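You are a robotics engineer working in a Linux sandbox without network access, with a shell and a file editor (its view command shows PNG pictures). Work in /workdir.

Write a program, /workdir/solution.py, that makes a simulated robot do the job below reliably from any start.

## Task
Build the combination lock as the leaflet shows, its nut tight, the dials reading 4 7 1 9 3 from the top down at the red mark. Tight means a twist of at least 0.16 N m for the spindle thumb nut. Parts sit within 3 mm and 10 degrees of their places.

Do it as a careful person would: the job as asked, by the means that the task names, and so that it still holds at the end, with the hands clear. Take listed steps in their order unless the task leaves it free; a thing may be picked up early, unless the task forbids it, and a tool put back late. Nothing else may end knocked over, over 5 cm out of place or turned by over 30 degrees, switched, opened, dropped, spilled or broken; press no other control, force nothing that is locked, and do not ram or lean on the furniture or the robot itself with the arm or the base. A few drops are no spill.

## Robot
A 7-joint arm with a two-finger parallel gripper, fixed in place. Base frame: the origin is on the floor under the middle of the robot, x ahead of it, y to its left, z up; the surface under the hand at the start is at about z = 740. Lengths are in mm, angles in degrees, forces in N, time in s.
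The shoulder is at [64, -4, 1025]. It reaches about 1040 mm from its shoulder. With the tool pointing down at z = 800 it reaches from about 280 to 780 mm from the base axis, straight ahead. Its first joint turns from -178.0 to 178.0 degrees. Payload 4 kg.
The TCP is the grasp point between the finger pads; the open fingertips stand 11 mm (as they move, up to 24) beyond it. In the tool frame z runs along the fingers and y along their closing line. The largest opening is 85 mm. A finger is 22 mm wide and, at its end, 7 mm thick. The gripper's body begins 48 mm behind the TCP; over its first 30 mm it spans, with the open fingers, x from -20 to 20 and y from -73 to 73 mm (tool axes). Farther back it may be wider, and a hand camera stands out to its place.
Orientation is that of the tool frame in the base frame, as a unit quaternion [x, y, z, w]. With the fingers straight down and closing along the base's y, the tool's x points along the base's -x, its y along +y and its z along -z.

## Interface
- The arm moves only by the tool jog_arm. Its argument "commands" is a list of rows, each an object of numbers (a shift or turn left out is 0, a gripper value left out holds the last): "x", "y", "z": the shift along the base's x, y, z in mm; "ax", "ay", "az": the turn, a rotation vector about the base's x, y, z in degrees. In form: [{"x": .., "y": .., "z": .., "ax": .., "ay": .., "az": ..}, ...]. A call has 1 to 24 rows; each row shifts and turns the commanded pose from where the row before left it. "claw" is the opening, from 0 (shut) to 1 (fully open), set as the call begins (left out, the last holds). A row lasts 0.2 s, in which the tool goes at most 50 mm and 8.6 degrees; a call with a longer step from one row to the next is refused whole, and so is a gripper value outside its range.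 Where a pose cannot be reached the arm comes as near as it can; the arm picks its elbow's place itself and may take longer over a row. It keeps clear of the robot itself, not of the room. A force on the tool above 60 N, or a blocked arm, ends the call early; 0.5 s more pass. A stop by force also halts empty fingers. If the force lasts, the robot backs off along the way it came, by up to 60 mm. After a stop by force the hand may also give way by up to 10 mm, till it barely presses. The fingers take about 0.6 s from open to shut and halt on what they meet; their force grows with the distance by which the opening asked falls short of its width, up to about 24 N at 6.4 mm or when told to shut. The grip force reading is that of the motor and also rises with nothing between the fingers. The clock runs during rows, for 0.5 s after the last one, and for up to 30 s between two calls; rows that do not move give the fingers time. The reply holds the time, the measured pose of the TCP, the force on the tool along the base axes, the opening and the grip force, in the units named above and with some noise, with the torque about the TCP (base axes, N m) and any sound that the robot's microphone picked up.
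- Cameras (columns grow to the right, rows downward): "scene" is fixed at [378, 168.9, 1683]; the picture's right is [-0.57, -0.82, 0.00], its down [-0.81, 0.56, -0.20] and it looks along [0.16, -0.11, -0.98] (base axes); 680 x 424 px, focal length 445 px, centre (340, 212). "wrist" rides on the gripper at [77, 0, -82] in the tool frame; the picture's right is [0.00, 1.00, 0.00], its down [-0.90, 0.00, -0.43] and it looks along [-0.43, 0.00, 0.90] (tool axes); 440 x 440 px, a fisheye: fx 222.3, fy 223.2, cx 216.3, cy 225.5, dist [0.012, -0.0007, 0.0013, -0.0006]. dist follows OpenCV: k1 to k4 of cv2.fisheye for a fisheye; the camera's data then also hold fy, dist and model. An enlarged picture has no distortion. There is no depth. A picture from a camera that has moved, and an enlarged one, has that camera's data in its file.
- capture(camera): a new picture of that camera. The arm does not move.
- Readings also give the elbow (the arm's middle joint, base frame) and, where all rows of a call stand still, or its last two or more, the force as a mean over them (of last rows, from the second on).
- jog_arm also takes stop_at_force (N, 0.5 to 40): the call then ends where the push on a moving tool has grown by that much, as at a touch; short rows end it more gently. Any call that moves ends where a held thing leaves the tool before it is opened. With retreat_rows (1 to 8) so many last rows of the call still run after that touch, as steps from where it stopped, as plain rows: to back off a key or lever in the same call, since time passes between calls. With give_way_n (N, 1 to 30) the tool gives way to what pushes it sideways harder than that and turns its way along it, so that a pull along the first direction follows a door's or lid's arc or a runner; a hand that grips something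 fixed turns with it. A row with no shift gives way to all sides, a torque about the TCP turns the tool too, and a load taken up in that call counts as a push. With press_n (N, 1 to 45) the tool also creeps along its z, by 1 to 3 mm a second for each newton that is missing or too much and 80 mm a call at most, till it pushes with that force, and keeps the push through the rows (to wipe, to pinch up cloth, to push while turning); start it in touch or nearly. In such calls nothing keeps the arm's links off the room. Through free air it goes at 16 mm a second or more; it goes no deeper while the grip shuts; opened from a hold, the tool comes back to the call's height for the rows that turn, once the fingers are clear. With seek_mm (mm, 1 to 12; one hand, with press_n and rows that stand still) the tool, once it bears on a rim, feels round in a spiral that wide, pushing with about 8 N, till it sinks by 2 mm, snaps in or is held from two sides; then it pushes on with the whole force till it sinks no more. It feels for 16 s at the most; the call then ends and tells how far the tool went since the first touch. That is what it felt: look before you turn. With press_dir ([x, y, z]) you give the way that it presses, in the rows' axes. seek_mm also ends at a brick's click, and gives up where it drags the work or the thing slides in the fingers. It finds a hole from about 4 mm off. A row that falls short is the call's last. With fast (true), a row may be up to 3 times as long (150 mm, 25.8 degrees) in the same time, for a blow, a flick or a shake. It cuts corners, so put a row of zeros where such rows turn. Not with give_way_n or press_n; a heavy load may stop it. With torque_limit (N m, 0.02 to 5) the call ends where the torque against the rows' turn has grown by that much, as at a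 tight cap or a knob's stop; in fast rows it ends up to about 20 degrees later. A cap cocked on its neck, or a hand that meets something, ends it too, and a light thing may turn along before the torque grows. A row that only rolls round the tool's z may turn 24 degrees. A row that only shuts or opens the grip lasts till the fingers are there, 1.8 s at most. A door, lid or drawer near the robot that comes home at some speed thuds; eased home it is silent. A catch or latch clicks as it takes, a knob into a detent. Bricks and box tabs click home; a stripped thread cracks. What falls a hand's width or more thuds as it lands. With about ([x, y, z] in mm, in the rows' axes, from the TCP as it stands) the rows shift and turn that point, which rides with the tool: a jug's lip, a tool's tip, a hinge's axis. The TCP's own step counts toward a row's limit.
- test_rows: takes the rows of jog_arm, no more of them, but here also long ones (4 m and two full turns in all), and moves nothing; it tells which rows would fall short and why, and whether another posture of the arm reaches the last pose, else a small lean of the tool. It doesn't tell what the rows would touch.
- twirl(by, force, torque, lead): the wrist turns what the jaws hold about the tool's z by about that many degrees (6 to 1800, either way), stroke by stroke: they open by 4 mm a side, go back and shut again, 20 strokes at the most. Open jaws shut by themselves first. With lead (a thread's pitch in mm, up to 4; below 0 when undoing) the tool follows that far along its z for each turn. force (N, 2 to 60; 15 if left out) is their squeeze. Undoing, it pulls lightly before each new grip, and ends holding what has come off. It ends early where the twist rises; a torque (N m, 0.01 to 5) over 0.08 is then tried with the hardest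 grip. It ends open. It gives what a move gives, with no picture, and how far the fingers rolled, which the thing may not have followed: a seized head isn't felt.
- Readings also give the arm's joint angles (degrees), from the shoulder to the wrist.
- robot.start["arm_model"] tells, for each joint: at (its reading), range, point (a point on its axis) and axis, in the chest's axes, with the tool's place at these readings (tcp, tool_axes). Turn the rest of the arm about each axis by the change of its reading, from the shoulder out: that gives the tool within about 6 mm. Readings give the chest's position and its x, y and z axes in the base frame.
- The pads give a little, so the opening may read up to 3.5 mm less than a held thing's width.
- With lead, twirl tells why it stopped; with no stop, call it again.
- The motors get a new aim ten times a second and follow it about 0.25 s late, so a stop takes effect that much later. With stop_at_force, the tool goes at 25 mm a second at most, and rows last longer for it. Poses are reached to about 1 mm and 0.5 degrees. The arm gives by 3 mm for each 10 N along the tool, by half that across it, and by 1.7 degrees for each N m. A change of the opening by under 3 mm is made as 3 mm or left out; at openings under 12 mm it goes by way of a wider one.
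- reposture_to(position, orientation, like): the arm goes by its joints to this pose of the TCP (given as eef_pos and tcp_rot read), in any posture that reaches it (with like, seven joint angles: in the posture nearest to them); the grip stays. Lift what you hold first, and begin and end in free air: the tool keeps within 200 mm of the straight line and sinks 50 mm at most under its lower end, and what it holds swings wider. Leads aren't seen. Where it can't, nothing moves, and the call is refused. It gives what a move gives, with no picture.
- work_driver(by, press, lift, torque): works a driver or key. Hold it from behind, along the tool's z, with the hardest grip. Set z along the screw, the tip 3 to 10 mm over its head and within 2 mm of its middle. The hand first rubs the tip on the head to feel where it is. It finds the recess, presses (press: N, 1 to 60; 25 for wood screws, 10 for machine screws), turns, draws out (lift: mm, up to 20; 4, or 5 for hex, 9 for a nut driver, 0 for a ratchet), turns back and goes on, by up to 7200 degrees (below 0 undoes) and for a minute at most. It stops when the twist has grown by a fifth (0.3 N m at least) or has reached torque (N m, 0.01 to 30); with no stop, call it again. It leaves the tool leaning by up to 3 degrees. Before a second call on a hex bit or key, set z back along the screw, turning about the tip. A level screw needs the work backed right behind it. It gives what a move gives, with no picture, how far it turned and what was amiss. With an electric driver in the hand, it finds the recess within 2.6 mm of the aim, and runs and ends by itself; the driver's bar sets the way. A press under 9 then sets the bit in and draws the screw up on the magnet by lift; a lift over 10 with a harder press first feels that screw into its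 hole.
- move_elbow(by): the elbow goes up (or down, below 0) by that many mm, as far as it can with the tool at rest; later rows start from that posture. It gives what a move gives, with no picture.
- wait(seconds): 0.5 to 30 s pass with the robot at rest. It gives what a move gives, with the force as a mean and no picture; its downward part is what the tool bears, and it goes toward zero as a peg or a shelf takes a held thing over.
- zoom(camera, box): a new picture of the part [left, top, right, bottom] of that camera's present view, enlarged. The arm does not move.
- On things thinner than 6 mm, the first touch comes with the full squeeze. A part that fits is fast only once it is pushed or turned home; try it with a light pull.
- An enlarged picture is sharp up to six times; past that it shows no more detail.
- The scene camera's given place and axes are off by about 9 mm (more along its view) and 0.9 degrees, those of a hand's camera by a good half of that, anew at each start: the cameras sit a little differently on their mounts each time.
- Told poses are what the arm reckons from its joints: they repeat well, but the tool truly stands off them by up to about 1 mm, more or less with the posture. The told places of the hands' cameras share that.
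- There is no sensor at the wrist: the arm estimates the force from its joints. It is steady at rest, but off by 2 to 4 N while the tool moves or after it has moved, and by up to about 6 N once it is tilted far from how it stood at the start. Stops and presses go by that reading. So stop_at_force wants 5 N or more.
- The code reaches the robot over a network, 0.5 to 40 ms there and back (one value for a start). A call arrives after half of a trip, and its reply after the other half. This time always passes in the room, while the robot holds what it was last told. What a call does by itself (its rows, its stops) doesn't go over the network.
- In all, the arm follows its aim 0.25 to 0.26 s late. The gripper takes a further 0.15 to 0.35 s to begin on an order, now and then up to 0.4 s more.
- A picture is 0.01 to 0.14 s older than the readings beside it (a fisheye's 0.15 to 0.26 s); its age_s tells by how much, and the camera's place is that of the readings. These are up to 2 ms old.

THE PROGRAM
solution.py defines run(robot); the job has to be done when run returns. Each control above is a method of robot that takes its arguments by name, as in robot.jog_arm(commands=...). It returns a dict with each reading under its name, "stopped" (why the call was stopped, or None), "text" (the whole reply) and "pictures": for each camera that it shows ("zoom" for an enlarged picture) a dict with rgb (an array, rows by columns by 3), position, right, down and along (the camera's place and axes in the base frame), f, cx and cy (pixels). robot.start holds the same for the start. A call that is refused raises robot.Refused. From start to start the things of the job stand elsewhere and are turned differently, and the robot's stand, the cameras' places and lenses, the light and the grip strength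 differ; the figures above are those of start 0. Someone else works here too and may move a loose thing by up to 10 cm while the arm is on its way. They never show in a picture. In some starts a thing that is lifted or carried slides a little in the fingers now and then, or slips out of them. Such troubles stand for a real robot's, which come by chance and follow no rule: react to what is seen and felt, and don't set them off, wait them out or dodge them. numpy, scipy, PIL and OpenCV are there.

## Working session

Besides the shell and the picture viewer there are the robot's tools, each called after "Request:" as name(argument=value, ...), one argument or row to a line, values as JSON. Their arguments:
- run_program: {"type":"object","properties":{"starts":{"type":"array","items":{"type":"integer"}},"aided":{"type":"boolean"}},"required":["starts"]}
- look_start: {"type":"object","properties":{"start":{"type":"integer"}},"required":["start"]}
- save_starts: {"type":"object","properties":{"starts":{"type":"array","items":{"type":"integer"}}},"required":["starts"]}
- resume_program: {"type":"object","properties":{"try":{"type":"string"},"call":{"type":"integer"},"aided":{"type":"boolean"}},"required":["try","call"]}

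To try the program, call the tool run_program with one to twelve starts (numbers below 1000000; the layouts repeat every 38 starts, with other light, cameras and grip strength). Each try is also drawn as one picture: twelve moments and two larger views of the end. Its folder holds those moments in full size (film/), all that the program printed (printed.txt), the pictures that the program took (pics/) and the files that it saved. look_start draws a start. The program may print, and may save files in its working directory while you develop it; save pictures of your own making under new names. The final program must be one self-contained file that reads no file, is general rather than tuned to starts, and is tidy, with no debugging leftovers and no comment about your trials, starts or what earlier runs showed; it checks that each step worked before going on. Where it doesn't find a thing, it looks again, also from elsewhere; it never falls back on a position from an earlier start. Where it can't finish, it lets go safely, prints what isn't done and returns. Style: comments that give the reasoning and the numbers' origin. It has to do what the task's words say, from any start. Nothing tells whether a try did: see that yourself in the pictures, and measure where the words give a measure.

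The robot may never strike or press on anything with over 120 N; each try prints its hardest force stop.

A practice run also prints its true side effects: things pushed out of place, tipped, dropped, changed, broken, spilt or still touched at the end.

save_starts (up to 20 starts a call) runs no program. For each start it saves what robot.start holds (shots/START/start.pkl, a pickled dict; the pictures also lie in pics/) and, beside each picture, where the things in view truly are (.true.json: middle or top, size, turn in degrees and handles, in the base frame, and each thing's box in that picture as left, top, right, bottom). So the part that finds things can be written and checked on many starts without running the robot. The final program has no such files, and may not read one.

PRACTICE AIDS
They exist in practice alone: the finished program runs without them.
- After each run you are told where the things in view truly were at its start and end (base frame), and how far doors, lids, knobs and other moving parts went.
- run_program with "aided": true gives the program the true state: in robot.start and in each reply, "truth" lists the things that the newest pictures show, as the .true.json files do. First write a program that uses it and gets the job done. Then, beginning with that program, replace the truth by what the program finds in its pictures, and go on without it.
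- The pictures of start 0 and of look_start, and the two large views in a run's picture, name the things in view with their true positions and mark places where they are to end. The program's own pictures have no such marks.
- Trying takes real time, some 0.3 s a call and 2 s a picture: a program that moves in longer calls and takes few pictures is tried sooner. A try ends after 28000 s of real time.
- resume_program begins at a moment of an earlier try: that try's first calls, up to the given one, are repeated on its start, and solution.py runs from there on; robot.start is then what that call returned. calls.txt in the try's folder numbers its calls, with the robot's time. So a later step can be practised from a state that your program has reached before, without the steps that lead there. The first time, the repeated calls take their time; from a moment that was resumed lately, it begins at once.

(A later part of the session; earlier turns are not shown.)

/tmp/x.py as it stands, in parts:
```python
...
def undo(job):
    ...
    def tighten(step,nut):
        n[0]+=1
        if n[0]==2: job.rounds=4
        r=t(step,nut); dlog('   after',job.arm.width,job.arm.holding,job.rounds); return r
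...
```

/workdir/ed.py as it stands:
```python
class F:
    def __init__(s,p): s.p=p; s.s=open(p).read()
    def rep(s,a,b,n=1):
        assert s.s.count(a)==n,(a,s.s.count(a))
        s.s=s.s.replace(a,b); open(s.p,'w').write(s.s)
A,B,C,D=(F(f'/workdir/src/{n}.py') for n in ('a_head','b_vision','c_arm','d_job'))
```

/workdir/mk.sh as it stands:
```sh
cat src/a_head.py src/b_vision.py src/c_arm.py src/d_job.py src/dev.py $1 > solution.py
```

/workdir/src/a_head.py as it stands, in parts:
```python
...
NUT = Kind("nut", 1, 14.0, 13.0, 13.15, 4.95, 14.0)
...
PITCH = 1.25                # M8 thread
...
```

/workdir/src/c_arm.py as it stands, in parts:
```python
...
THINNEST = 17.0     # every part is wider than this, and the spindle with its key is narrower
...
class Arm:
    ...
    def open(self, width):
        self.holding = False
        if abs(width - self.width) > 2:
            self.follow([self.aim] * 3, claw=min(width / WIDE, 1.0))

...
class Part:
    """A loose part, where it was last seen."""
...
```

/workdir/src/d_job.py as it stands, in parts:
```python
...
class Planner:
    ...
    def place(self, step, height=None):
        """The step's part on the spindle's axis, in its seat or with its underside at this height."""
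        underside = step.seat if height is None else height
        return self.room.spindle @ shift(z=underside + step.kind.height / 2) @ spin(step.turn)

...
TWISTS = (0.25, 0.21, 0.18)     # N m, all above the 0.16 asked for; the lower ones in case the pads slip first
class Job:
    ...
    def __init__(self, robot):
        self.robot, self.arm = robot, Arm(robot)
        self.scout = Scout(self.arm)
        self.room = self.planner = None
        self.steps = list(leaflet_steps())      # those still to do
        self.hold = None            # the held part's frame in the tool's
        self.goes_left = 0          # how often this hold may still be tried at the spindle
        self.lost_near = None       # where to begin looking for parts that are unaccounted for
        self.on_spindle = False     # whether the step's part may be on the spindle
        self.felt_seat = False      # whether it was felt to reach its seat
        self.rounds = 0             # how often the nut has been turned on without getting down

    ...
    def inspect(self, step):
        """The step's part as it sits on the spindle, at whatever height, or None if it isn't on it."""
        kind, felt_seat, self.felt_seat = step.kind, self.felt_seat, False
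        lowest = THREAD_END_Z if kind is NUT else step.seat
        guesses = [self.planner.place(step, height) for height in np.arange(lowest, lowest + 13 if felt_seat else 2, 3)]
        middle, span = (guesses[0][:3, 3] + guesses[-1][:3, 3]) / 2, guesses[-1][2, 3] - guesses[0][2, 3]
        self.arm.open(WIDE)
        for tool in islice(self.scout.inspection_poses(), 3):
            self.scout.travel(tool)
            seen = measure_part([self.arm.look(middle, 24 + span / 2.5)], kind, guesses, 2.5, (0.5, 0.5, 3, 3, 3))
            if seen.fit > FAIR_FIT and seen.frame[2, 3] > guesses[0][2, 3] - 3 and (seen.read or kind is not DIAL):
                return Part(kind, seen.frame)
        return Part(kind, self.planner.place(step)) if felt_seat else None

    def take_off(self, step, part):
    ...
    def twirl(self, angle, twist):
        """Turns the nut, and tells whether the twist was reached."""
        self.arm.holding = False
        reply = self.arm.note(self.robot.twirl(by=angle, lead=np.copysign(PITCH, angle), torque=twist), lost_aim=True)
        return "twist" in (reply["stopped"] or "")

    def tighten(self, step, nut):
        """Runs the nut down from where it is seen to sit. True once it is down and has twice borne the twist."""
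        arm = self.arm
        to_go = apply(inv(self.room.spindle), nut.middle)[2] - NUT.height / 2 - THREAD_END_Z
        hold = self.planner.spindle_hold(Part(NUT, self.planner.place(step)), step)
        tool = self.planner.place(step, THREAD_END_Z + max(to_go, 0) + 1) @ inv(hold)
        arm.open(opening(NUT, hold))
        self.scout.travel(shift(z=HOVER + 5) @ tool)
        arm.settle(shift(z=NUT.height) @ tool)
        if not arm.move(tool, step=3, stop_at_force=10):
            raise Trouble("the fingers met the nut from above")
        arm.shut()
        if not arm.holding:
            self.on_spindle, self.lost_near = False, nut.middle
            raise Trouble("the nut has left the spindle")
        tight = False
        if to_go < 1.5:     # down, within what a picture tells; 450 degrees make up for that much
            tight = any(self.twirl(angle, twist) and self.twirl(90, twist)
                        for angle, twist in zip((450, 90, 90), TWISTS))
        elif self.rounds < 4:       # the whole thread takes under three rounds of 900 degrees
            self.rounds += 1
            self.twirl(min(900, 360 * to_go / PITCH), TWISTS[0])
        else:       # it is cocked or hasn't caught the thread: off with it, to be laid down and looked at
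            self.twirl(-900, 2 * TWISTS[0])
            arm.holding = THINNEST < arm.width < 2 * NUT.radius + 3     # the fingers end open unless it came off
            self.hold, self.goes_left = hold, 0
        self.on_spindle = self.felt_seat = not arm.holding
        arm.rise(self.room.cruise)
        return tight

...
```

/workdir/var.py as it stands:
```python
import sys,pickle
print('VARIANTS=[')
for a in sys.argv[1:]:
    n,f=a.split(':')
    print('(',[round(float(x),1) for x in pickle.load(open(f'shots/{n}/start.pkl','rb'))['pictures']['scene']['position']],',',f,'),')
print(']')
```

Request:
run_program(
  starts=[0,2,7,9,11,13,6],
)

```text
start 0: the program ran to its end; ended at 761 s after 203 calls; force stops 0; side effects: none; picture: runs/023_start0/film.png
truly, at the start (base frame, mm): dial core middle [540.0, 250.0, 756.0], turned -70.0 degrees; number dial middle [416.0, 40.0, 745.0], turned -109.0 degrees; dial core middle [546.0, 293.0, 756.0], turned -26.0 degrees; number dial middle [538.0, -106.0, 756.0], turned -70.0 degrees; dial core middle [701.0, 44.0, 756.0], turned -136.0 degrees; number dial middle [591.0, 14.0, 756.0], turned 74.0 degrees; dial core middle [657.0, 262.0, 756.0], turned -67.0 degrees; number dial middle [604.0, -96.0, 756.0], turned -65.0 degrees; dial core middle [715.0, 102.0, 756.0], turned 114.0 degrees; number dial middle [678.0, -95.0, 756.0], turned 152.0 degrees; end collar middle [506.0, 191.0, 758.0], turned 135.0 degrees; spindle thumb nut middle [375.0, 157.0, 746.0], turned -4.0 degrees; lock spindle middle [610.0, 112.0, 811.0], turned -90.0 degrees; combination lock board middle [610.0, 120.0, 745.0], turned -90.0 degrees
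truly, at the end (base frame, mm): dial core middle [540.0, 250.0, 756.0], turned -70.0 degrees; number dial middle [416.0, 40.0, 745.0], turned -109.0 degrees; dial core middle [546.0, 293.0, 756.0], turned -26.0 degrees; number dial middle [538.0, -106.0, 756.0], turned -70.0 degrees; dial core middle [701.0, 44.0, 756.0], turned -136.0 degrees; number dial middle [591.0, 14.0, 756.0], turned 74.0 degrees; dial core middle [657.0, 262.0, 756.0], turned -67.0 degrees; number dial middle [604.0, -96.0, 756.0], turned -65.0 degrees; dial core middle [715.0, 102.0, 756.0], turned 114.0 degrees; number dial middle [678.0, -95.0, 756.0], turned 152.0 degrees; end collar middle [506.0, 191.0, 758.0], turned 135.0 degrees; spindle thumb nut middle [610.0, 120.0, 868.0], turned -8.0 degrees; lock spindle middle [610.0, 112.0, 811.0], turned -90.0 degrees; combination lock board middle [610.0, 120.0, 745.0], turned -90.0 degrees
Not at the red mark: dial 1 (at 3), dial 2 (at 9), dial 3 (at 1), dial 4 (at 7), dial 5 (at 4)

start 2: the program ran to its end; ended at 750 s after 194 calls; force stops 0; side effects: none; picture: runs/023_start2/film.png
truly, at the start (base frame, mm): dial core middle [590.0, 300.0, 756.0], turned -70.0 degrees; number dial middle [526.0, 51.0, 756.0], turned 25.0 degrees; dial core middle [598.0, 344.0, 756.0], turned -48.0 degrees; number dial middle [464.0, -78.0, 745.0], turned -136.0 degrees; dial core middle [788.0, 357.0, 756.0], turned 49.0 degrees; number dial middle [638.0, 36.0, 756.0], turned 139.0 degrees; dial core middle [740.0, 133.0, 756.0], turned 20.0 degrees; number dial middle [660.0, -30.0, 756.0], turned -50.0 degrees; dial core middle [788.0, 133.0, 756.0], turned 140.0 degrees; number dial middle [743.0, 25.0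, 756.0], turned -147.0 degrees; end collar middle [530.0, 237.0, 758.0], turned 47.0 degrees; spindle thumb nut middle [447.0, 115.0, 746.0], turned -122.0 degrees; lock spindle middle [660.0, 162.0, 811.0], turned -90.0 degrees; combination lock board middle [660.0, 170.0, 745.0], turned -90.0 degrees
truly, at the end (base frame, mm): dial core middle [590.0, 300.0, 756.0], turned -70.0 degrees; number dial middle [526.0, 51.0, 756.0], turned 25.0 degrees; dial core middle [598.0, 344.0, 756.0], turned -48.0 degrees; number dial middle [464.0, -78.0, 745.0], turned -136.0 degrees; dial core middle [788.0, 357.0, 756.0], turned 49.0 degrees; number dial middle [638.0, 36.0, 756.0], turned 139.0 degrees; dial core middle [740.0, 133.0, 756.0], turned 20.0 degrees; number dial middle [660.0, -30.0, 756.0], turned -50.0 degrees; dial core middle [788.0, 133.0, 756.0], turned 140.0 degrees; number dial middle [743.0, 25.0, 756.0], turned -147.0 degrees; end collar middle [592.0, 251.0, 758.0], turned 55.0 degrees; spindle thumb nut middle [660.0, 170.0, 868.0], turned -160.0 degrees; lock spindle middle [660.0, 162.0, 811.0], turned -90.0 degrees; combination lock board middle [660.0, 170.0, 745.0], turned -90.0 degrees
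Not at the red mark: dial 1 (at 3), dial 2 (at 9), dial 3 (at 1), dial 4 (at 7), dial 5 (at 4)

start 7: the program ran to its end; ended at 2468 s after 522 calls; force stops 0; side effects: none; picture: runs/023_start7/film.png
truly, at the start (base frame, mm): dial core middle [640.0, 350.0, 756.0], turned -70.0 degrees; number dial middle [486.0, 108.0, 745.0], turned 57.0 degrees; dial core middle [647.0, 408.0, 756.0], turned -111.0 degrees; number dial middle [563.0, 26.0, 756.0], turned 51.0 degrees; dial core middle [693.0, 328.0, 756.0], turned -163.0 degrees; number dial middle [709.0, 107.0, 756.0], turned 104.0 degrees; dial core middle [839.0, 323.0, 756.0], turned -63.0 degrees; number dial middle [710.0, 20.0, 756.0], turned -50.0 degrees; dial core middle [843.0, 275.0, 756.0], turned -169.0 degrees; number dial middle [768.0, 94.0, 756.0], turned -5.0 degrees; end collar middle [526.0, 305.0, 747.0], turned 4.0 degrees; spindle thumb nut middle [605.0, 170.0, 757.0], turned -90.0 degrees; lock spindle middle [710.0, 212.0, 811.0], turned -90.0 degrees
truly, at the end (base frame, mm): dial core middle [640.0, 350.0, 756.0], turned -70.0 degrees; number dial middle [486.0, 108.0, 745.0], turned 57.0 degrees; dial core middle [647.0, 408.0, 756.0], turned -111.0 degrees; number dial middle [563.0, 26.0, 756.0], turned 51.0 degrees; dial core middle [693.0, 328.0, 756.0], turned -163.0 degrees; number dial middle [709.0, 107.0, 756.0], turned 104.0 degrees; dial core middle [839.0, 323.0, 756.0], turned -63.0 degrees; number dial middle [710.0, 20.0, 756.0], turned -50.0 degrees; dial core middle [843.0, 275.0, 756.0], turned -169.0 degrees; number dial middle [768.0, 94.0, 756.0], turned -5.0 degrees; end collar middle [526.0, 305.0, 747.0], turned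 4.0 degrees; spindle thumb nut middle [710.0, 221.0, 867.0], turned 62.0 degrees; lock spindle middle [710.0, 212.0, 811.0], turned -90.0 degrees; combination lock board middle [710.0, 220.0, 745.0], turned -90.0 degrees
Stopped, thumb nut: too many tries. Not done: thumb nut

start 9: the program ran to its end; ended at 894 s after 367 calls; force stops 0; side effects: none; picture: runs/023_start9/film.png
truly, at the start (base frame, mm): dial core middle [540.0, 350.0, 756.0], turned -70.0 degrees; number dial middle [364.0, 113.0, 745.0], turned -39.0 degrees; dial core middle [542.0, 395.0, 756.0], turned 120.0 degrees; number dial middle [465.0, -14.0, 756.0], turned -165.0 degrees; dial core middle [719.0, 288.0, 756.0], turned -31.0 degrees; number dial middle [604.0, 100.0, 756.0], turned -141.0 degrees; dial core middle [647.0, 368.0, 756.0], turned 93.0 degrees; number dial middle [610.0, 20.0, 756.0], turned -50.0 degrees; dial core middle [751.0, 127.0, 756.0], turned 13.0 degrees; number dial middle [680.0, 55.0, 756.0], turned -160.0 degrees; end collar middle [419.0, 314.0, 747.0], turned -134.0 degrees; spindle thumb nut middle [376.0, 202.0, 746.0], turned 131.0 degrees; lock spindle middle [610.0, 212.0, 811.0], turned -90.0 degrees; combination lock board middle [610.0, 220.0, 745.0], turned -90.0 degrees
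truly, at the end (base frame, mm): dial core middle [540.0, 350.0, 756.0], turned -70.0 degrees; number dial middle [364.0, 113.0, 745.0], turned -39.0 degrees; dial core middle [542.0, 395.0, 756.0], turned 120.0 degrees; number dial middle [465.0, -14.0, 756.0], turned -165.0 degrees; dial core middle [719.0, 288.0, 756.0], turned -31.0 degrees; number dial middle [604.0, 100.0, 756.0], turned -141.0 degrees; dial core middle [647.0, 368.0, 756.0], turned 93.0 degrees; number dial middle [610.0, 20.0, 756.0], turned -50.0 degrees; dial core middle [751.0, 127.0, 756.0], turned 13.0 degrees; number dial middle [680.0, 55.0, 756.0], turned -160.0 degrees; end collar middle [419.0, 314.0, 747.0], turned -134.0 degrees; spindle thumb nut middle [610.0, 220.0, 867.0], turned 71.0 degrees; lock spindle middle [610.0, 212.0, 811.0], turned -90.0 degrees; combination lock board middle [610.0, 220.0, 745.0], turned -90.0 degrees
thumb nut: the nut has left the spindle
Stopped, no nut was found. Not done: thumb nut

start 11: the program ran to its end; ended at 451 s after 144 calls; force stops 0; side effects: none; picture: runs/023_start11/film.png
truly, at the start (base frame, mm): dial core middle [591.0, 369.0, 756.0], turned -56.0 degrees; number dial middle [530.0, 109.0, 756.0], turned 17.0 degrees; dial core middle [591.0, 458.0, 756.0], turned 83.0 degrees; number dial middle [544.0, 41.0, 756.0], turned 40.0 degrees; dial core middle [663.0, 305.0, 756.0], turned -143.0 degrees; number dial middle [701.0, 99.0, 756.0], turned -163.0 degrees; dial core middle [767.0, 286.0, 756.0], turned 6.0 degrees; number dial middle [670.0, 15.0, 756.0], turned -179.0 degrees; dial core middle [756.0, 236.0, 756.0], turned -173.0 degrees; number dial middle [767.0, 62.0, 756.0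], turned -32.0 degrees; end collar middle [514.0, 331.0, 758.0], turned 92.0 degrees; spindle thumb nut middle [423.0, 276.0, 746.0], turned -63.0 degrees; lock spindle middle [660.0, 212.0, 811.0], turned -90.0 degrees; combination lock board middle [660.0, 220.0, 745.0], turned -90.0 degrees
truly, at the end (base frame, mm): dial core middle [591.0, 369.0, 756.0], turned -56.0 degrees; number dial middle [530.0, 109.0, 756.0], turned 17.0 degrees; dial core middle [591.0, 458.0, 756.0], turned 83.0 degrees; number dial middle [544.0, 41.0, 756.0], turned 40.0 degrees; dial core middle [663.0, 305.0, 756.0], turned -143.0 degrees; number dial middle [701.0, 99.0, 756.0], turned -163.0 degrees; dial core middle [767.0, 286.0, 756.0], turned 6.0 degrees; number dial middle [670.0, 15.0, 756.0], turned -179.0 degrees; dial core middle [756.0, 236.0, 756.0], turned -173.0 degrees; number dial middle [767.0, 62.0, 756.0], turned -32.0 degrees; end collar middle [514.0, 331.0, 758.0], turned 92.0 degrees; spindle thumb nut middle [660.0, 220.0, 868.0], turned 117.0 degrees; lock spindle middle [660.0, 212.0, 811.0], turned -90.0 degrees; combination lock board middle [660.0, 220.0, 745.0], turned -90.0 degrees
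thumb nut: the nut has left the spindle
Not at the red mark: dial 1 (at 3), dial 2 (at 9), dial 3 (at 1), dial 4 (at 7)

start 13: the program ran to its end; ended at 133 s after 76 calls; force stops 0; side effects: none; picture: runs/023_start13/film.png
truly, at the start (base frame, mm): dial core middle [547.0, 38.0, 756.0], turned 59.0 degrees; number dial middle [504.0, 98.0, 756.0], turned 66.0 degrees; dial core middle [540.0, 420.0, 756.0], turned -125.0 degrees; number dial middle [494.0, 19.0, 756.0], turned 97.0 degrees; dial core middle [663.0, 20.0, 756.0], turned -24.0 degrees; number dial middle [636.0, 113.0, 756.0], turned -145.0 degrees; dial core middle [712.0, 272.0, 756.0], turned -14.0 degrees; number dial middle [610.0, 20.0, 756.0], turned -50.0 degrees; dial core middle [700.0, 95.0, 756.0], turned -21.0 degrees; number dial middle [752.0, 23.0, 756.0], turned -153.0 degrees; end collar middle [496.0, 223.0, 758.0], turned -85.0 degrees; spindle thumb nut middle [492.0, 170.0, 757.0], turned 111.0 degrees; lock spindle middle [610.0, 212.0, 811.0], turned -90.0 degrees; combination lock board middle [610.0, 220.0, 745.0], turned -90.0 degrees
truly, at the end (base frame, mm): dial core middle [547.0, 38.0, 756.0], turned 59.0 degrees; number dial middle [504.0, 98.0, 756.0], turned 66.0 degrees; dial core middle [540.0, 420.0, 756.0], turned -125.0 degrees; number dial middle [494.0, 19.0, 756.0], turned 97.0 degrees; dial core middle [663.0, 20.0, 756.0], turned -24.0 degrees; number dial middle [636.0, 113.0, 756.0], turned -145.0 degrees; dial core middle [712.0, 272.0, 756.0], turned -14.0 degrees; number dial middle [610.0, 20.0, 756.0], turned -50.0 degrees; dial core middle [700.0, 95.0, 756.0], turned -21.0 degrees; number dial middle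 [752.0, 23.0, 756.0], turned -153.0 degrees; end collar middle [496.0, 223.0, 758.0], turned -85.0 degrees; spindle thumb nut middle [492.0, 170.0, 757.0], turned 112.0 degrees; lock spindle middle [610.0, 212.0, 811.0], turned -90.0 degrees; combination lock board middle [610.0, 220.0, 745.0], turned -90.0 degrees
Stopped, a test fault. Not done: thumb nut

start 6: the program ran to its end; ended at 247 s after 125 calls; force stops 0; side effects: none; picture: runs/023_start6/film.png
truly, at the start (base frame, mm): dial core middle [540.0, 250.0, 756.0], turned -70.0 degrees; number dial middle [540.0, -10.0, 756.0], turned -90.0 degrees; dial core middle [540.0, 320.0, 756.0], turned -125.0 degrees; number dial middle [474.0, -92.0, 756.0], turned 133.0 degrees; dial core middle [778.0, 194.0, 745.0], turned -121.0 degrees; number dial middle [649.0, 14.0, 756.0], turned -169.0 degrees; dial core middle [718.0, 298.0, 756.0], turned 4.0 degrees; number dial middle [610.0, -80.0, 756.0], turned -50.0 degrees; dial core middle [704.0, 93.0, 756.0], turned -32.0 degrees; number dial middle [667.0, -80.0, 756.0], turned 8.0 degrees; end collar middle [521.0, 95.0, 758.0], turned -1.0 degrees; spindle thumb nut middle [464.0, 94.0, 757.0], turned 7.0 degrees; lock spindle middle [610.0, 112.0, 811.0], turned -90.0 degrees; combination lock board middle [610.0, 120.0, 745.0], turned -90.0 degrees; combination lock leaflet middle [888.0, 95.0, 873.0], turned -89.0 degrees
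truly, at the end (base frame, mm): dial core middle [540.0, 250.0, 756.0], turned -70.0 degrees; number dial middle [540.0, -10.0, 756.0], turned -90.0 degrees; dial core middle [540.0, 320.0, 756.0], turned -125.0 degrees; number dial middle [474.0, -92.0, 756.0], turned 133.0 degrees; dial core middle [778.0, 194.0, 745.0], turned -121.0 degrees; number dial middle [649.0, 14.0, 756.0], turned -169.0 degrees; dial core middle [718.0, 298.0, 756.0], turned 4.0 degrees; number dial middle [610.0, -80.0, 756.0], turned -50.0 degrees; dial core middle [704.0, 93.0, 756.0], turned -32.0 degrees; number dial middle [667.0, -80.0, 756.0], turned 8.0 degrees; end collar middle [521.0, 95.0, 758.0], turned -1.0 degrees; spindle thumb nut middle [599.0, -14.0, 757.0], turned 7.0 degrees; lock spindle middle [610.0, 112.0, 811.0], turned -90.0 degrees; combination lock board middle [610.0, 120.0, 745.0], turned -90.0 degrees
Stopped, a test fault. Not done: thumb nut
```

```bash
cd /workdir; for s in 0 2 7 9 11 13; do echo "=== $s"; awk '/survey 1[0-9] parts/{p=1} p' runs/023_start$s/log.txt | grep -v "identify\|^ *survey" | cut -c1-170 | head -$([ $s = 7 -o $s = 9 ] && echo 95 || echo 40) | tail -n +1 > /tmp/l$s.txt; wc -l /tmp/l$s.txt; done; cat /tmp/l0.txt; echo; sed -n '/UPSET DONE/,$p' runs/023_start7/log.txt | cut -c1-170 | head -50
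```

```text
=== 0
40 /tmp/l0.txt
=== 2
40 /tmp/l2.txt
=== 7
95 /tmp/l7.txt
=== 9
39 /tmp/l9.txt
=== 11
28 /tmp/l11.txt
=== 13
7 /tmp/l13.txt
choose thumb nut [374.9 156.  745.9] tilt 0.0 yaw -0.0 hold [ 0.   0.  19.4] pitch -0.0 roll -0.0 side 36 goes 2
    see#[26] nut [375.2 156.3 747. ] tilt 0.2 yaw -0.0 fit 0.88 True [ 0.3  0.3  1.1 -0.1  0.2 -0. ]
  pick True w 27.5 t 104.0 q [22.7, 31.2, -4.7, 123.4, 5.7, 25.7, 3.9] [0.1s]
    see#[27] nut [610.4 118.8 897.8] tilt 0.7 yaw 179.4 fit 0.90 True [-0.3  0.1 -0.   0.1  0.5  0. ]
    twirl 360 0.25 False rolled 360.0 None [609.5 120.3 894.1] [0.0s]
  put_on [-0.2 -0.2 19.5] pitch 0.0 roll -0.0 side 36 [0.3s]
    see#[28] nut [610.2 119.5 873.4] tilt 0.2 yaw 179.8 fit 0.77 True [-0.5 -0.1  5.5 -0.2  0.1 -0. ]
  inspect [-0.5 -0.1 -2.3 -0.2  0.1 -0. ] [0.1s]
    twirl 900 0.25 False rolled 900.0 None [609.8 119.2 892.3] [0.1s]
  tighten False [0.2s]
   after 41.6 False 1
    see#[29] nut [610.2 119.3 870.7] tilt 0.3 yaw 179.8 fit 0.83 True [-0.5  0.1  2.8  0.1  0.3  0. ]
  inspect [-0.5  0.1 -5.   0.1  0.3  0. ] [0.4s]
    twirl -900 0.5 False rolled -900.0 None [610.  119.7 894.5] [0.1s]
  tighten False [0.2s]
   after 41.1 False 4
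    see#[30] nut [609.3 119.3 874.3] tilt 0.0 yaw 179.8 fit 0.82 True [ 0.4  0.   6.4  0.  -0.  -0. ]
  inspect [ 0.4  0.  -1.4  0.  -0.  -0. ] [0.1s]
    twirl -900 0.5 False rolled -550.0 it has come off its thread and is still held [610.  119.2 901.8] [0.0s]
  tighten False [0.2s]
   after 27.3 True 4
    short [509.3  29.5 778.1] to [509.3  29.7 775.3] [1.8, 0.1, 1.1]  [13.2, 40.6, 14.4, 105.5, -16.3, 36.1, 20.3]
      see#[31] nut [509.2  29.8 757.4] tilt 0.7 yaw 0.0 fit 0.90 True 
  set_down  [0.7s]
choose thumb nut [508.9  29.8 756.9] tilt 0.0 yaw -0.0 hold [ 0.   0.  19.4] pitch -0.0 roll -0.0 side -9 goes 2
    see#[32] nut [509.7  29.8 757.5] tilt 0.0 yaw 0.0 fit 0.92 True [ 0.8 -0.   0.6 -0.  -0.   0. ]
  pick True w 27.9 t 457.3 q [17.0, 38.1, 19.8, 105.1, -18.8, 39.8, 4.5] [0.1s]
    see#[33] nut [610.2 118.2 898.5] tilt 0.5 yaw 179.7 fit 0.88 True [0.1 0.2 0.9 0.4 0.5 0. ]
    twirl 360 0.25 False rolled 360.0 None [609.8 119.5 893.2] [0.0s]
  put_on [ 0.1 -0.2 18.5] pitch 0.0 roll -0.0 side -9 [0.2s]
    see#[34] nut [610.2 119.4 874.2] tilt 0.2 yaw 179.8 fit 0.93 True [-0.6 -0.   6.3 -0.  -0.2  0. ]
  inspect [-0.6 -0.  -1.5 -0.  -0.2  0. ] [0.1s]
    twirl 900 0.25 False rolled 900.0 None [609.1 119.2 893.7] [0.0s]
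  tighten False [0.2s]
   after 41.6 False 1
    see#[35] nut [609.4 119.1 870.9] tilt 0.0 yaw 179.8 fit 0.76 True [ 0.2  0.3  3.  -0.   0.  -0. ]
  inspect [ 0.2  0.3 -4.8 -0.   0.  -0. ] [0.5s]
    twirl 878 0.25 False rolled 878.0 None [609.5 119.4 889.2] [0.0s]
  tighten False [0.2s]
   after 41.6 False 2

UPSET DONE
  survey 12 parts [0.0s]
choose thumb nut [615.3 111.3 756.8] tilt 0.0 yaw 0.0 hold [ 0.   0.  19.4] pitch -0.0 roll -0.0 side 0 goes 2
    see#[34] nut [616.  111.6 757.5] tilt 179.8 yaw 0.0 fit 0.87 True [ 0.7 -0.3 -0.7  0.1 -0.2 -0. ]
  pick True w 28.0 t 200.6 q [0.3, 50.8, -20.6, 77.9, 19.4, 54.7, -24.7] [0.1s]
    see#[35] nut [709.2 219.7 899. ] tilt 179.1 yaw 179.8 fit 0.84 True [-0.  -0.  -0.8 -1.  -0.4  0.1]
    twirl 360 0.25 False rolled 360.0 None [710.3 220.2 891.6] [0.0s]
  put_on [-0.  -0.  18.6] pitch 0.0 roll 0.0 side 0 [0.2s]
    see#[36] nut [710.7 219.5 867.5] tilt 178.1 yaw 179.7 fit 0.86 True [-0.5 -0.5  0.3  1.4  1.3  0. ]
  inspect [-0.5  0.5 -8.1  1.4 -1.3 -0. ] [0.1s]
    twirl 450 0.25 False rolled 450.0 None [709.9 220.4 888.1] [0.0s]
    twirl 90 0.21 False rolled 90.0 None [709.9 220.7 887.9] [0.0s]
    twirl 90 0.18 False rolled 90.0 None [709.6 219.9 888.1] [0.0s]
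  tighten False [0.2s]
   after 41.2 False 0
    see#[37] nut [710.  219.8 866.7] tilt 4.3 yaw 179.7 fit 0.33 True [ 0.3  0.1 -1.1  1.  -4.2 -0. ]
    see#[38] nut [709.8 220.2 866.6] tilt 4.4 yaw 179.7 fit 0.28 True [ 0.5 -0.3 -1.2  3.3 -2.9 -0.1]
    see#[39] nut [709.5 219.3 867.6] tilt 179.8 yaw 179.8 fit 0.89 True [  0.8   0.7  -0.2 179.1 -16.6   0. ]
  inspect [  0.8   0.7  -8.  179.1 -16.6   0. ] [0.5s]
    twirl 450 0.25 False rolled 450.0 None [710.4 219.6 888.4] [0.0s]
    twirl 90 0.21 False rolled 90.0 None [710.4 219.9 889.1] [0.0s]
    twirl 90 0.18 False rolled 90.0 None [710.1 220.3 889. ] [0.0s]
  tighten False [0.2s]
   after 41.2 False 0
    see#[40] nut [709.8 219.4 868. ] tilt 179.7 yaw 179.8 fit 0.75 True [  0.5   0.6   0.2 -69.1 165.8  -0. ]
  inspect [  0.5   0.6  -7.6 -69.1 165.8  -0. ] [0.1s]
    twirl 450 0.25 False rolled 450.0 None [710.5 218.9 889.3] [0.0s]
    twirl 90 0.21 False rolled 90.0 None [710.6 219.7 888.9] [0.0s]
    twirl 90 0.18 False rolled 90.0 None [710.3 219.6 889.3] [0.0s]
  tighten False [0.2s]
   after 41.2 False 0
    see#[41] nut [710.4 218.8 866.6] tilt 4.4 yaw 179.7 fit 0.32 True [-0.1  1.1 -1.2  3.7 -2.5 -0.1]
    see#[42] nut [709.9 219.4 868. ] tilt 178.1 yaw 179.8 fit 0.84 True [  0.3   0.5   0.2 128.9 122.8   0. ]
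  inspect [  0.3   0.5  -7.6 128.9 122.8   0. ] [0.3s]
    twirl 450 0.25 False rolled 450.0 None [710.8 220.1 887.7] [0.0s]
    twirl 90 0.21 False rolled 90.0 None [710.3 220.1 887.7] [0.0s]
    twirl 90 0.18 False rolled 90.0 None [710.5 220.3 887.5] [0.0s]
  tighten False [0.2s]
   after 41.2 False 0
    see#[43] nut [709.3 219.1 867.8] tilt 6.1 yaw 179.9 fit 0.32 True [1.  0.9 0.  5.4 2.8 0.1]
    see#[44] nut [709.8 220.4 867.9] tilt 179.3 yaw 179.8 fit 0.80 True [   0.5   -0.5    0.1 -177.    28.8    0. ]
  inspect [   0.5   -0.5   -7.7 -177.    28.8    0. ] [0.3s]
    twirl 450 0.25 False rolled 450.0 None [710.  219.2 888.4] [0.0s]
    twirl 90 0.21 False rolled 90.0 None [709.8 220.1 888.5] [0.0s]
    twirl 90 0.18 False rolled 90.0 None [709.6 220.2 888.7] [0.0s]
  tighten False [0.2s]
   after 41.2 False 0
    see#[45] nut [710.3 219.8 867. ] tilt 4.5 yaw 179.7 fit 0.32 True [ 0.   0.2 -0.8  1.1 -4.4 -0. ]
    see#[46] nut [709.3 220.3 868.1] tilt 179.9 yaw 179.8 fit 0.78 True [   1.    -0.4    0.3 -167.8   64.9    0. ]
  inspect [   1.    -0.4   -7.5 -167.8   64.9    0. ] [0.3s]
```

```bash
cd /workdir && sed -n '/UPSET DONE/,$p' runs/023_start9/log.txt | cut -c1-200 | head -40
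```

```text
UPSET DONE
  survey 12 parts [0.0s]
choose thumb nut [511.1 108.7 757.3] tilt 0.0 yaw 0.0 hold [ 0.   0.  19.4] pitch -0.0 roll -0.0 side 0 goes 2
    see#[42] nut [511.7 108.9 757.5] tilt 179.6 yaw -0.0 fit 0.85 True [ 0.5 -0.1 -0.2 -0.  -0.4  0. ]
  pick True w 27.7 t 223.4 q [0.3, 40.7, -20.1, 100.8, 19.5, 42.1, -30.7] [0.1s]
    see#[43] nut [609.9 221.5 898.7] tilt 179.5 yaw -180.0 fit 0.76 True [-0.5 -0.1 -0.5 -0.1 -0.5 -0. ]
    twirl 360 0.25 False rolled 360.0 None [608.9 219.7 891.8] [0.0s]
  put_on [-0.5 -0.1 19. ] pitch 0.0 roll 0.0 side -0 [0.2s]
    see#[44] nut [610.2 219.  868.1] tilt 178.0 yaw -179.7 fit 0.79 True [-0.1 -1.2  0.3 -1.8 -0.8  0. ]
  inspect [-0.1  1.2 -8.1 -1.8  0.8 -0. ] [0.1s]
    twirl 450 0.25 False rolled 450.0 None [609.5 220.  889. ] [0.0s]
    twirl 90 0.21 False rolled 90.0 None [609.4 219.7 888. ] [0.0s]
    twirl 90 0.18 False rolled 90.0 None [609.9 219.6 888.4] [0.0s]
  tighten False [0.2s]
   after 41.8 False 0
    see#[45] nut [609.9 219.8 867. ] tilt 4.1 yaw -179.7 fit 0.32 True [ 0.3  0.3 -1.4  4.1 -0.6 -0. ]
    see#[46] nut [609.9 220.1 867.3] tilt 4.3 yaw -179.8 fit 0.25 True [ 0.3  0.  -1.1  2.4 -3.6 -0.1]
    see#[47] nut [610.2 218.9 865.6] tilt 5.4 yaw -179.7 fit 0.46 True [ 0.   1.3 -2.8  5.4  0.2  0. ]
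  inspect [0. 0. 0. 0. 0. 0.] [0.5s]
  tighten RAISED Trouble('the nut has left the spindle') | stopped: None w 16.6 at [610.4 220.  896. ] t 382.9 [25.1, 45.5, 7.2, 66.0, -5.5, 68.9, 0.1]
  back_off 386.1 [0.0s]
      see#[66] nut [749.1 178.7 742.7] tilt 7.5 yaw -0.2 fit 0.45 True 
      see#[68] nut [747.4 180.8 742. ] tilt 8.1 yaw 0.2 fit 0.46 True 
    identify [745. 179. 756.] -> 11 [2.7s]
    identify [646. 179. 756.] -> 11 [2.6s]
    identify [584. 178. 756.] -> 11 [2.7s]
    identify [ 675. -495.  756.] -> 11 [0.0s]
    identify [600. 167. 756.] -> 11 [2.6s]
    identify [572. 191. 756.] -> 11 [2.8s]
    identify [ 446. -497.  756.] -> 11 [0.0s]
    identify [ 507. -116.  756.] -> 11 [2.4s]
    identify [399. 498. 756.] -> 11 [2.2s]
      see#[88] nut [748.8 210.9 739.6] tilt 3.9 yaw 0.0 fit 0.46 True 
    identify [745. 224. 756.] -> 11 [1.6s]
    identify [310. 413. 756.] -> 11 [2.4s]
      see#[108] core [726.2 281.1 737.1] tilt 16.2 yaw 1.1 fit 0.70 False 
      see#[108] nut [728.9 276.8 724.5] tilt 180.0 yaw 0.0 fit 0.55 True 
    identify [745. 271. 756.] -> 11 [1.8s]
    identify [585. 547. 756.] -> 11 [2.1s]
    identify [468. -93. 756.] -> 11 [2.8s]
```

```bash
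cd /workdir && cat > /tmp/ed2.py <<'EOF'
exec(open('/workdir/ed.py').read())
D.rep('''        tight = False
        if to_go < 1.5:     # down, within what a picture tells; 450 degrees make up for that much
            tight = any(self.twirl(angle, twist) and self.twirl(90, twist)
                        for angle, twist in zip((450, 90, 90), TWISTS))
        elif self.rounds < 4:       # the whole thread takes under three rounds of 900 degrees
            self.rounds += 1
            self.twirl(min(900, 360 * to_go / PITCH), TWISTS[0])
        else:       # it is cocked or hasn't caught the thread: off with it, to be laid down and looked at
            self.twirl(-900, 2 * TWISTS[0])
            arm.holding = THINNEST < arm.width < 2 * NUT.radius + 3     # the fingers end open unless it came off
            self.hold, self.goes_left = hold, 0
''','''        tight, self.rounds = False, self.rounds + 1
        # The whole thread takes three rounds, and a fourth tightens. A nut that isn't tight after six
        # is cocked or hasn't caught the thread, so it comes off to be laid down and looked at.
        if self.rounds > 6:
            self.twirl(-900, 2 * TWISTS[0])
            arm.holding = THINNEST < arm.width < 2 * NUT.radius + 3     # the fingers end open unless it came off
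            self.hold, self.goes_left = hold, 0
        elif to_go > 1.5:       # three times what a picture may be off
            self.twirl(min(900, 360 * to_go / PITCH), TWISTS[0])
        else:                   # 450 degrees make up for those 1.5 mm
            tight = any(self.twirl(angle, twist) and self.twirl(90, twist)
                        for angle, twist in zip((450, 90, 90), TWISTS))
''')
D.rep('''# how often the nut has been turned on without getting down''','''# how often the nut has been taken hold of since it was put on''')
D.rep('''        return Part(kind, self.planner.place(step)) if felt_seat else None
''','''        return Part(kind, guesses[0]) if felt_seat else None
''')
EOF
python /tmp/ed2.py && sed -i 's/job.rounds=4/job.rounds=6/' e19.py && (cat devrun.py e19.py; python var.py 7:flipped 9:flipped) > /tmp/x.py; sh mk.sh /tmp/x.py; python -c "import solution"; cat > chk.py <<'EOF'
import sys,re
# checks pasted end truth: python chk.py < text
EOF
```

```text
(no output)
```

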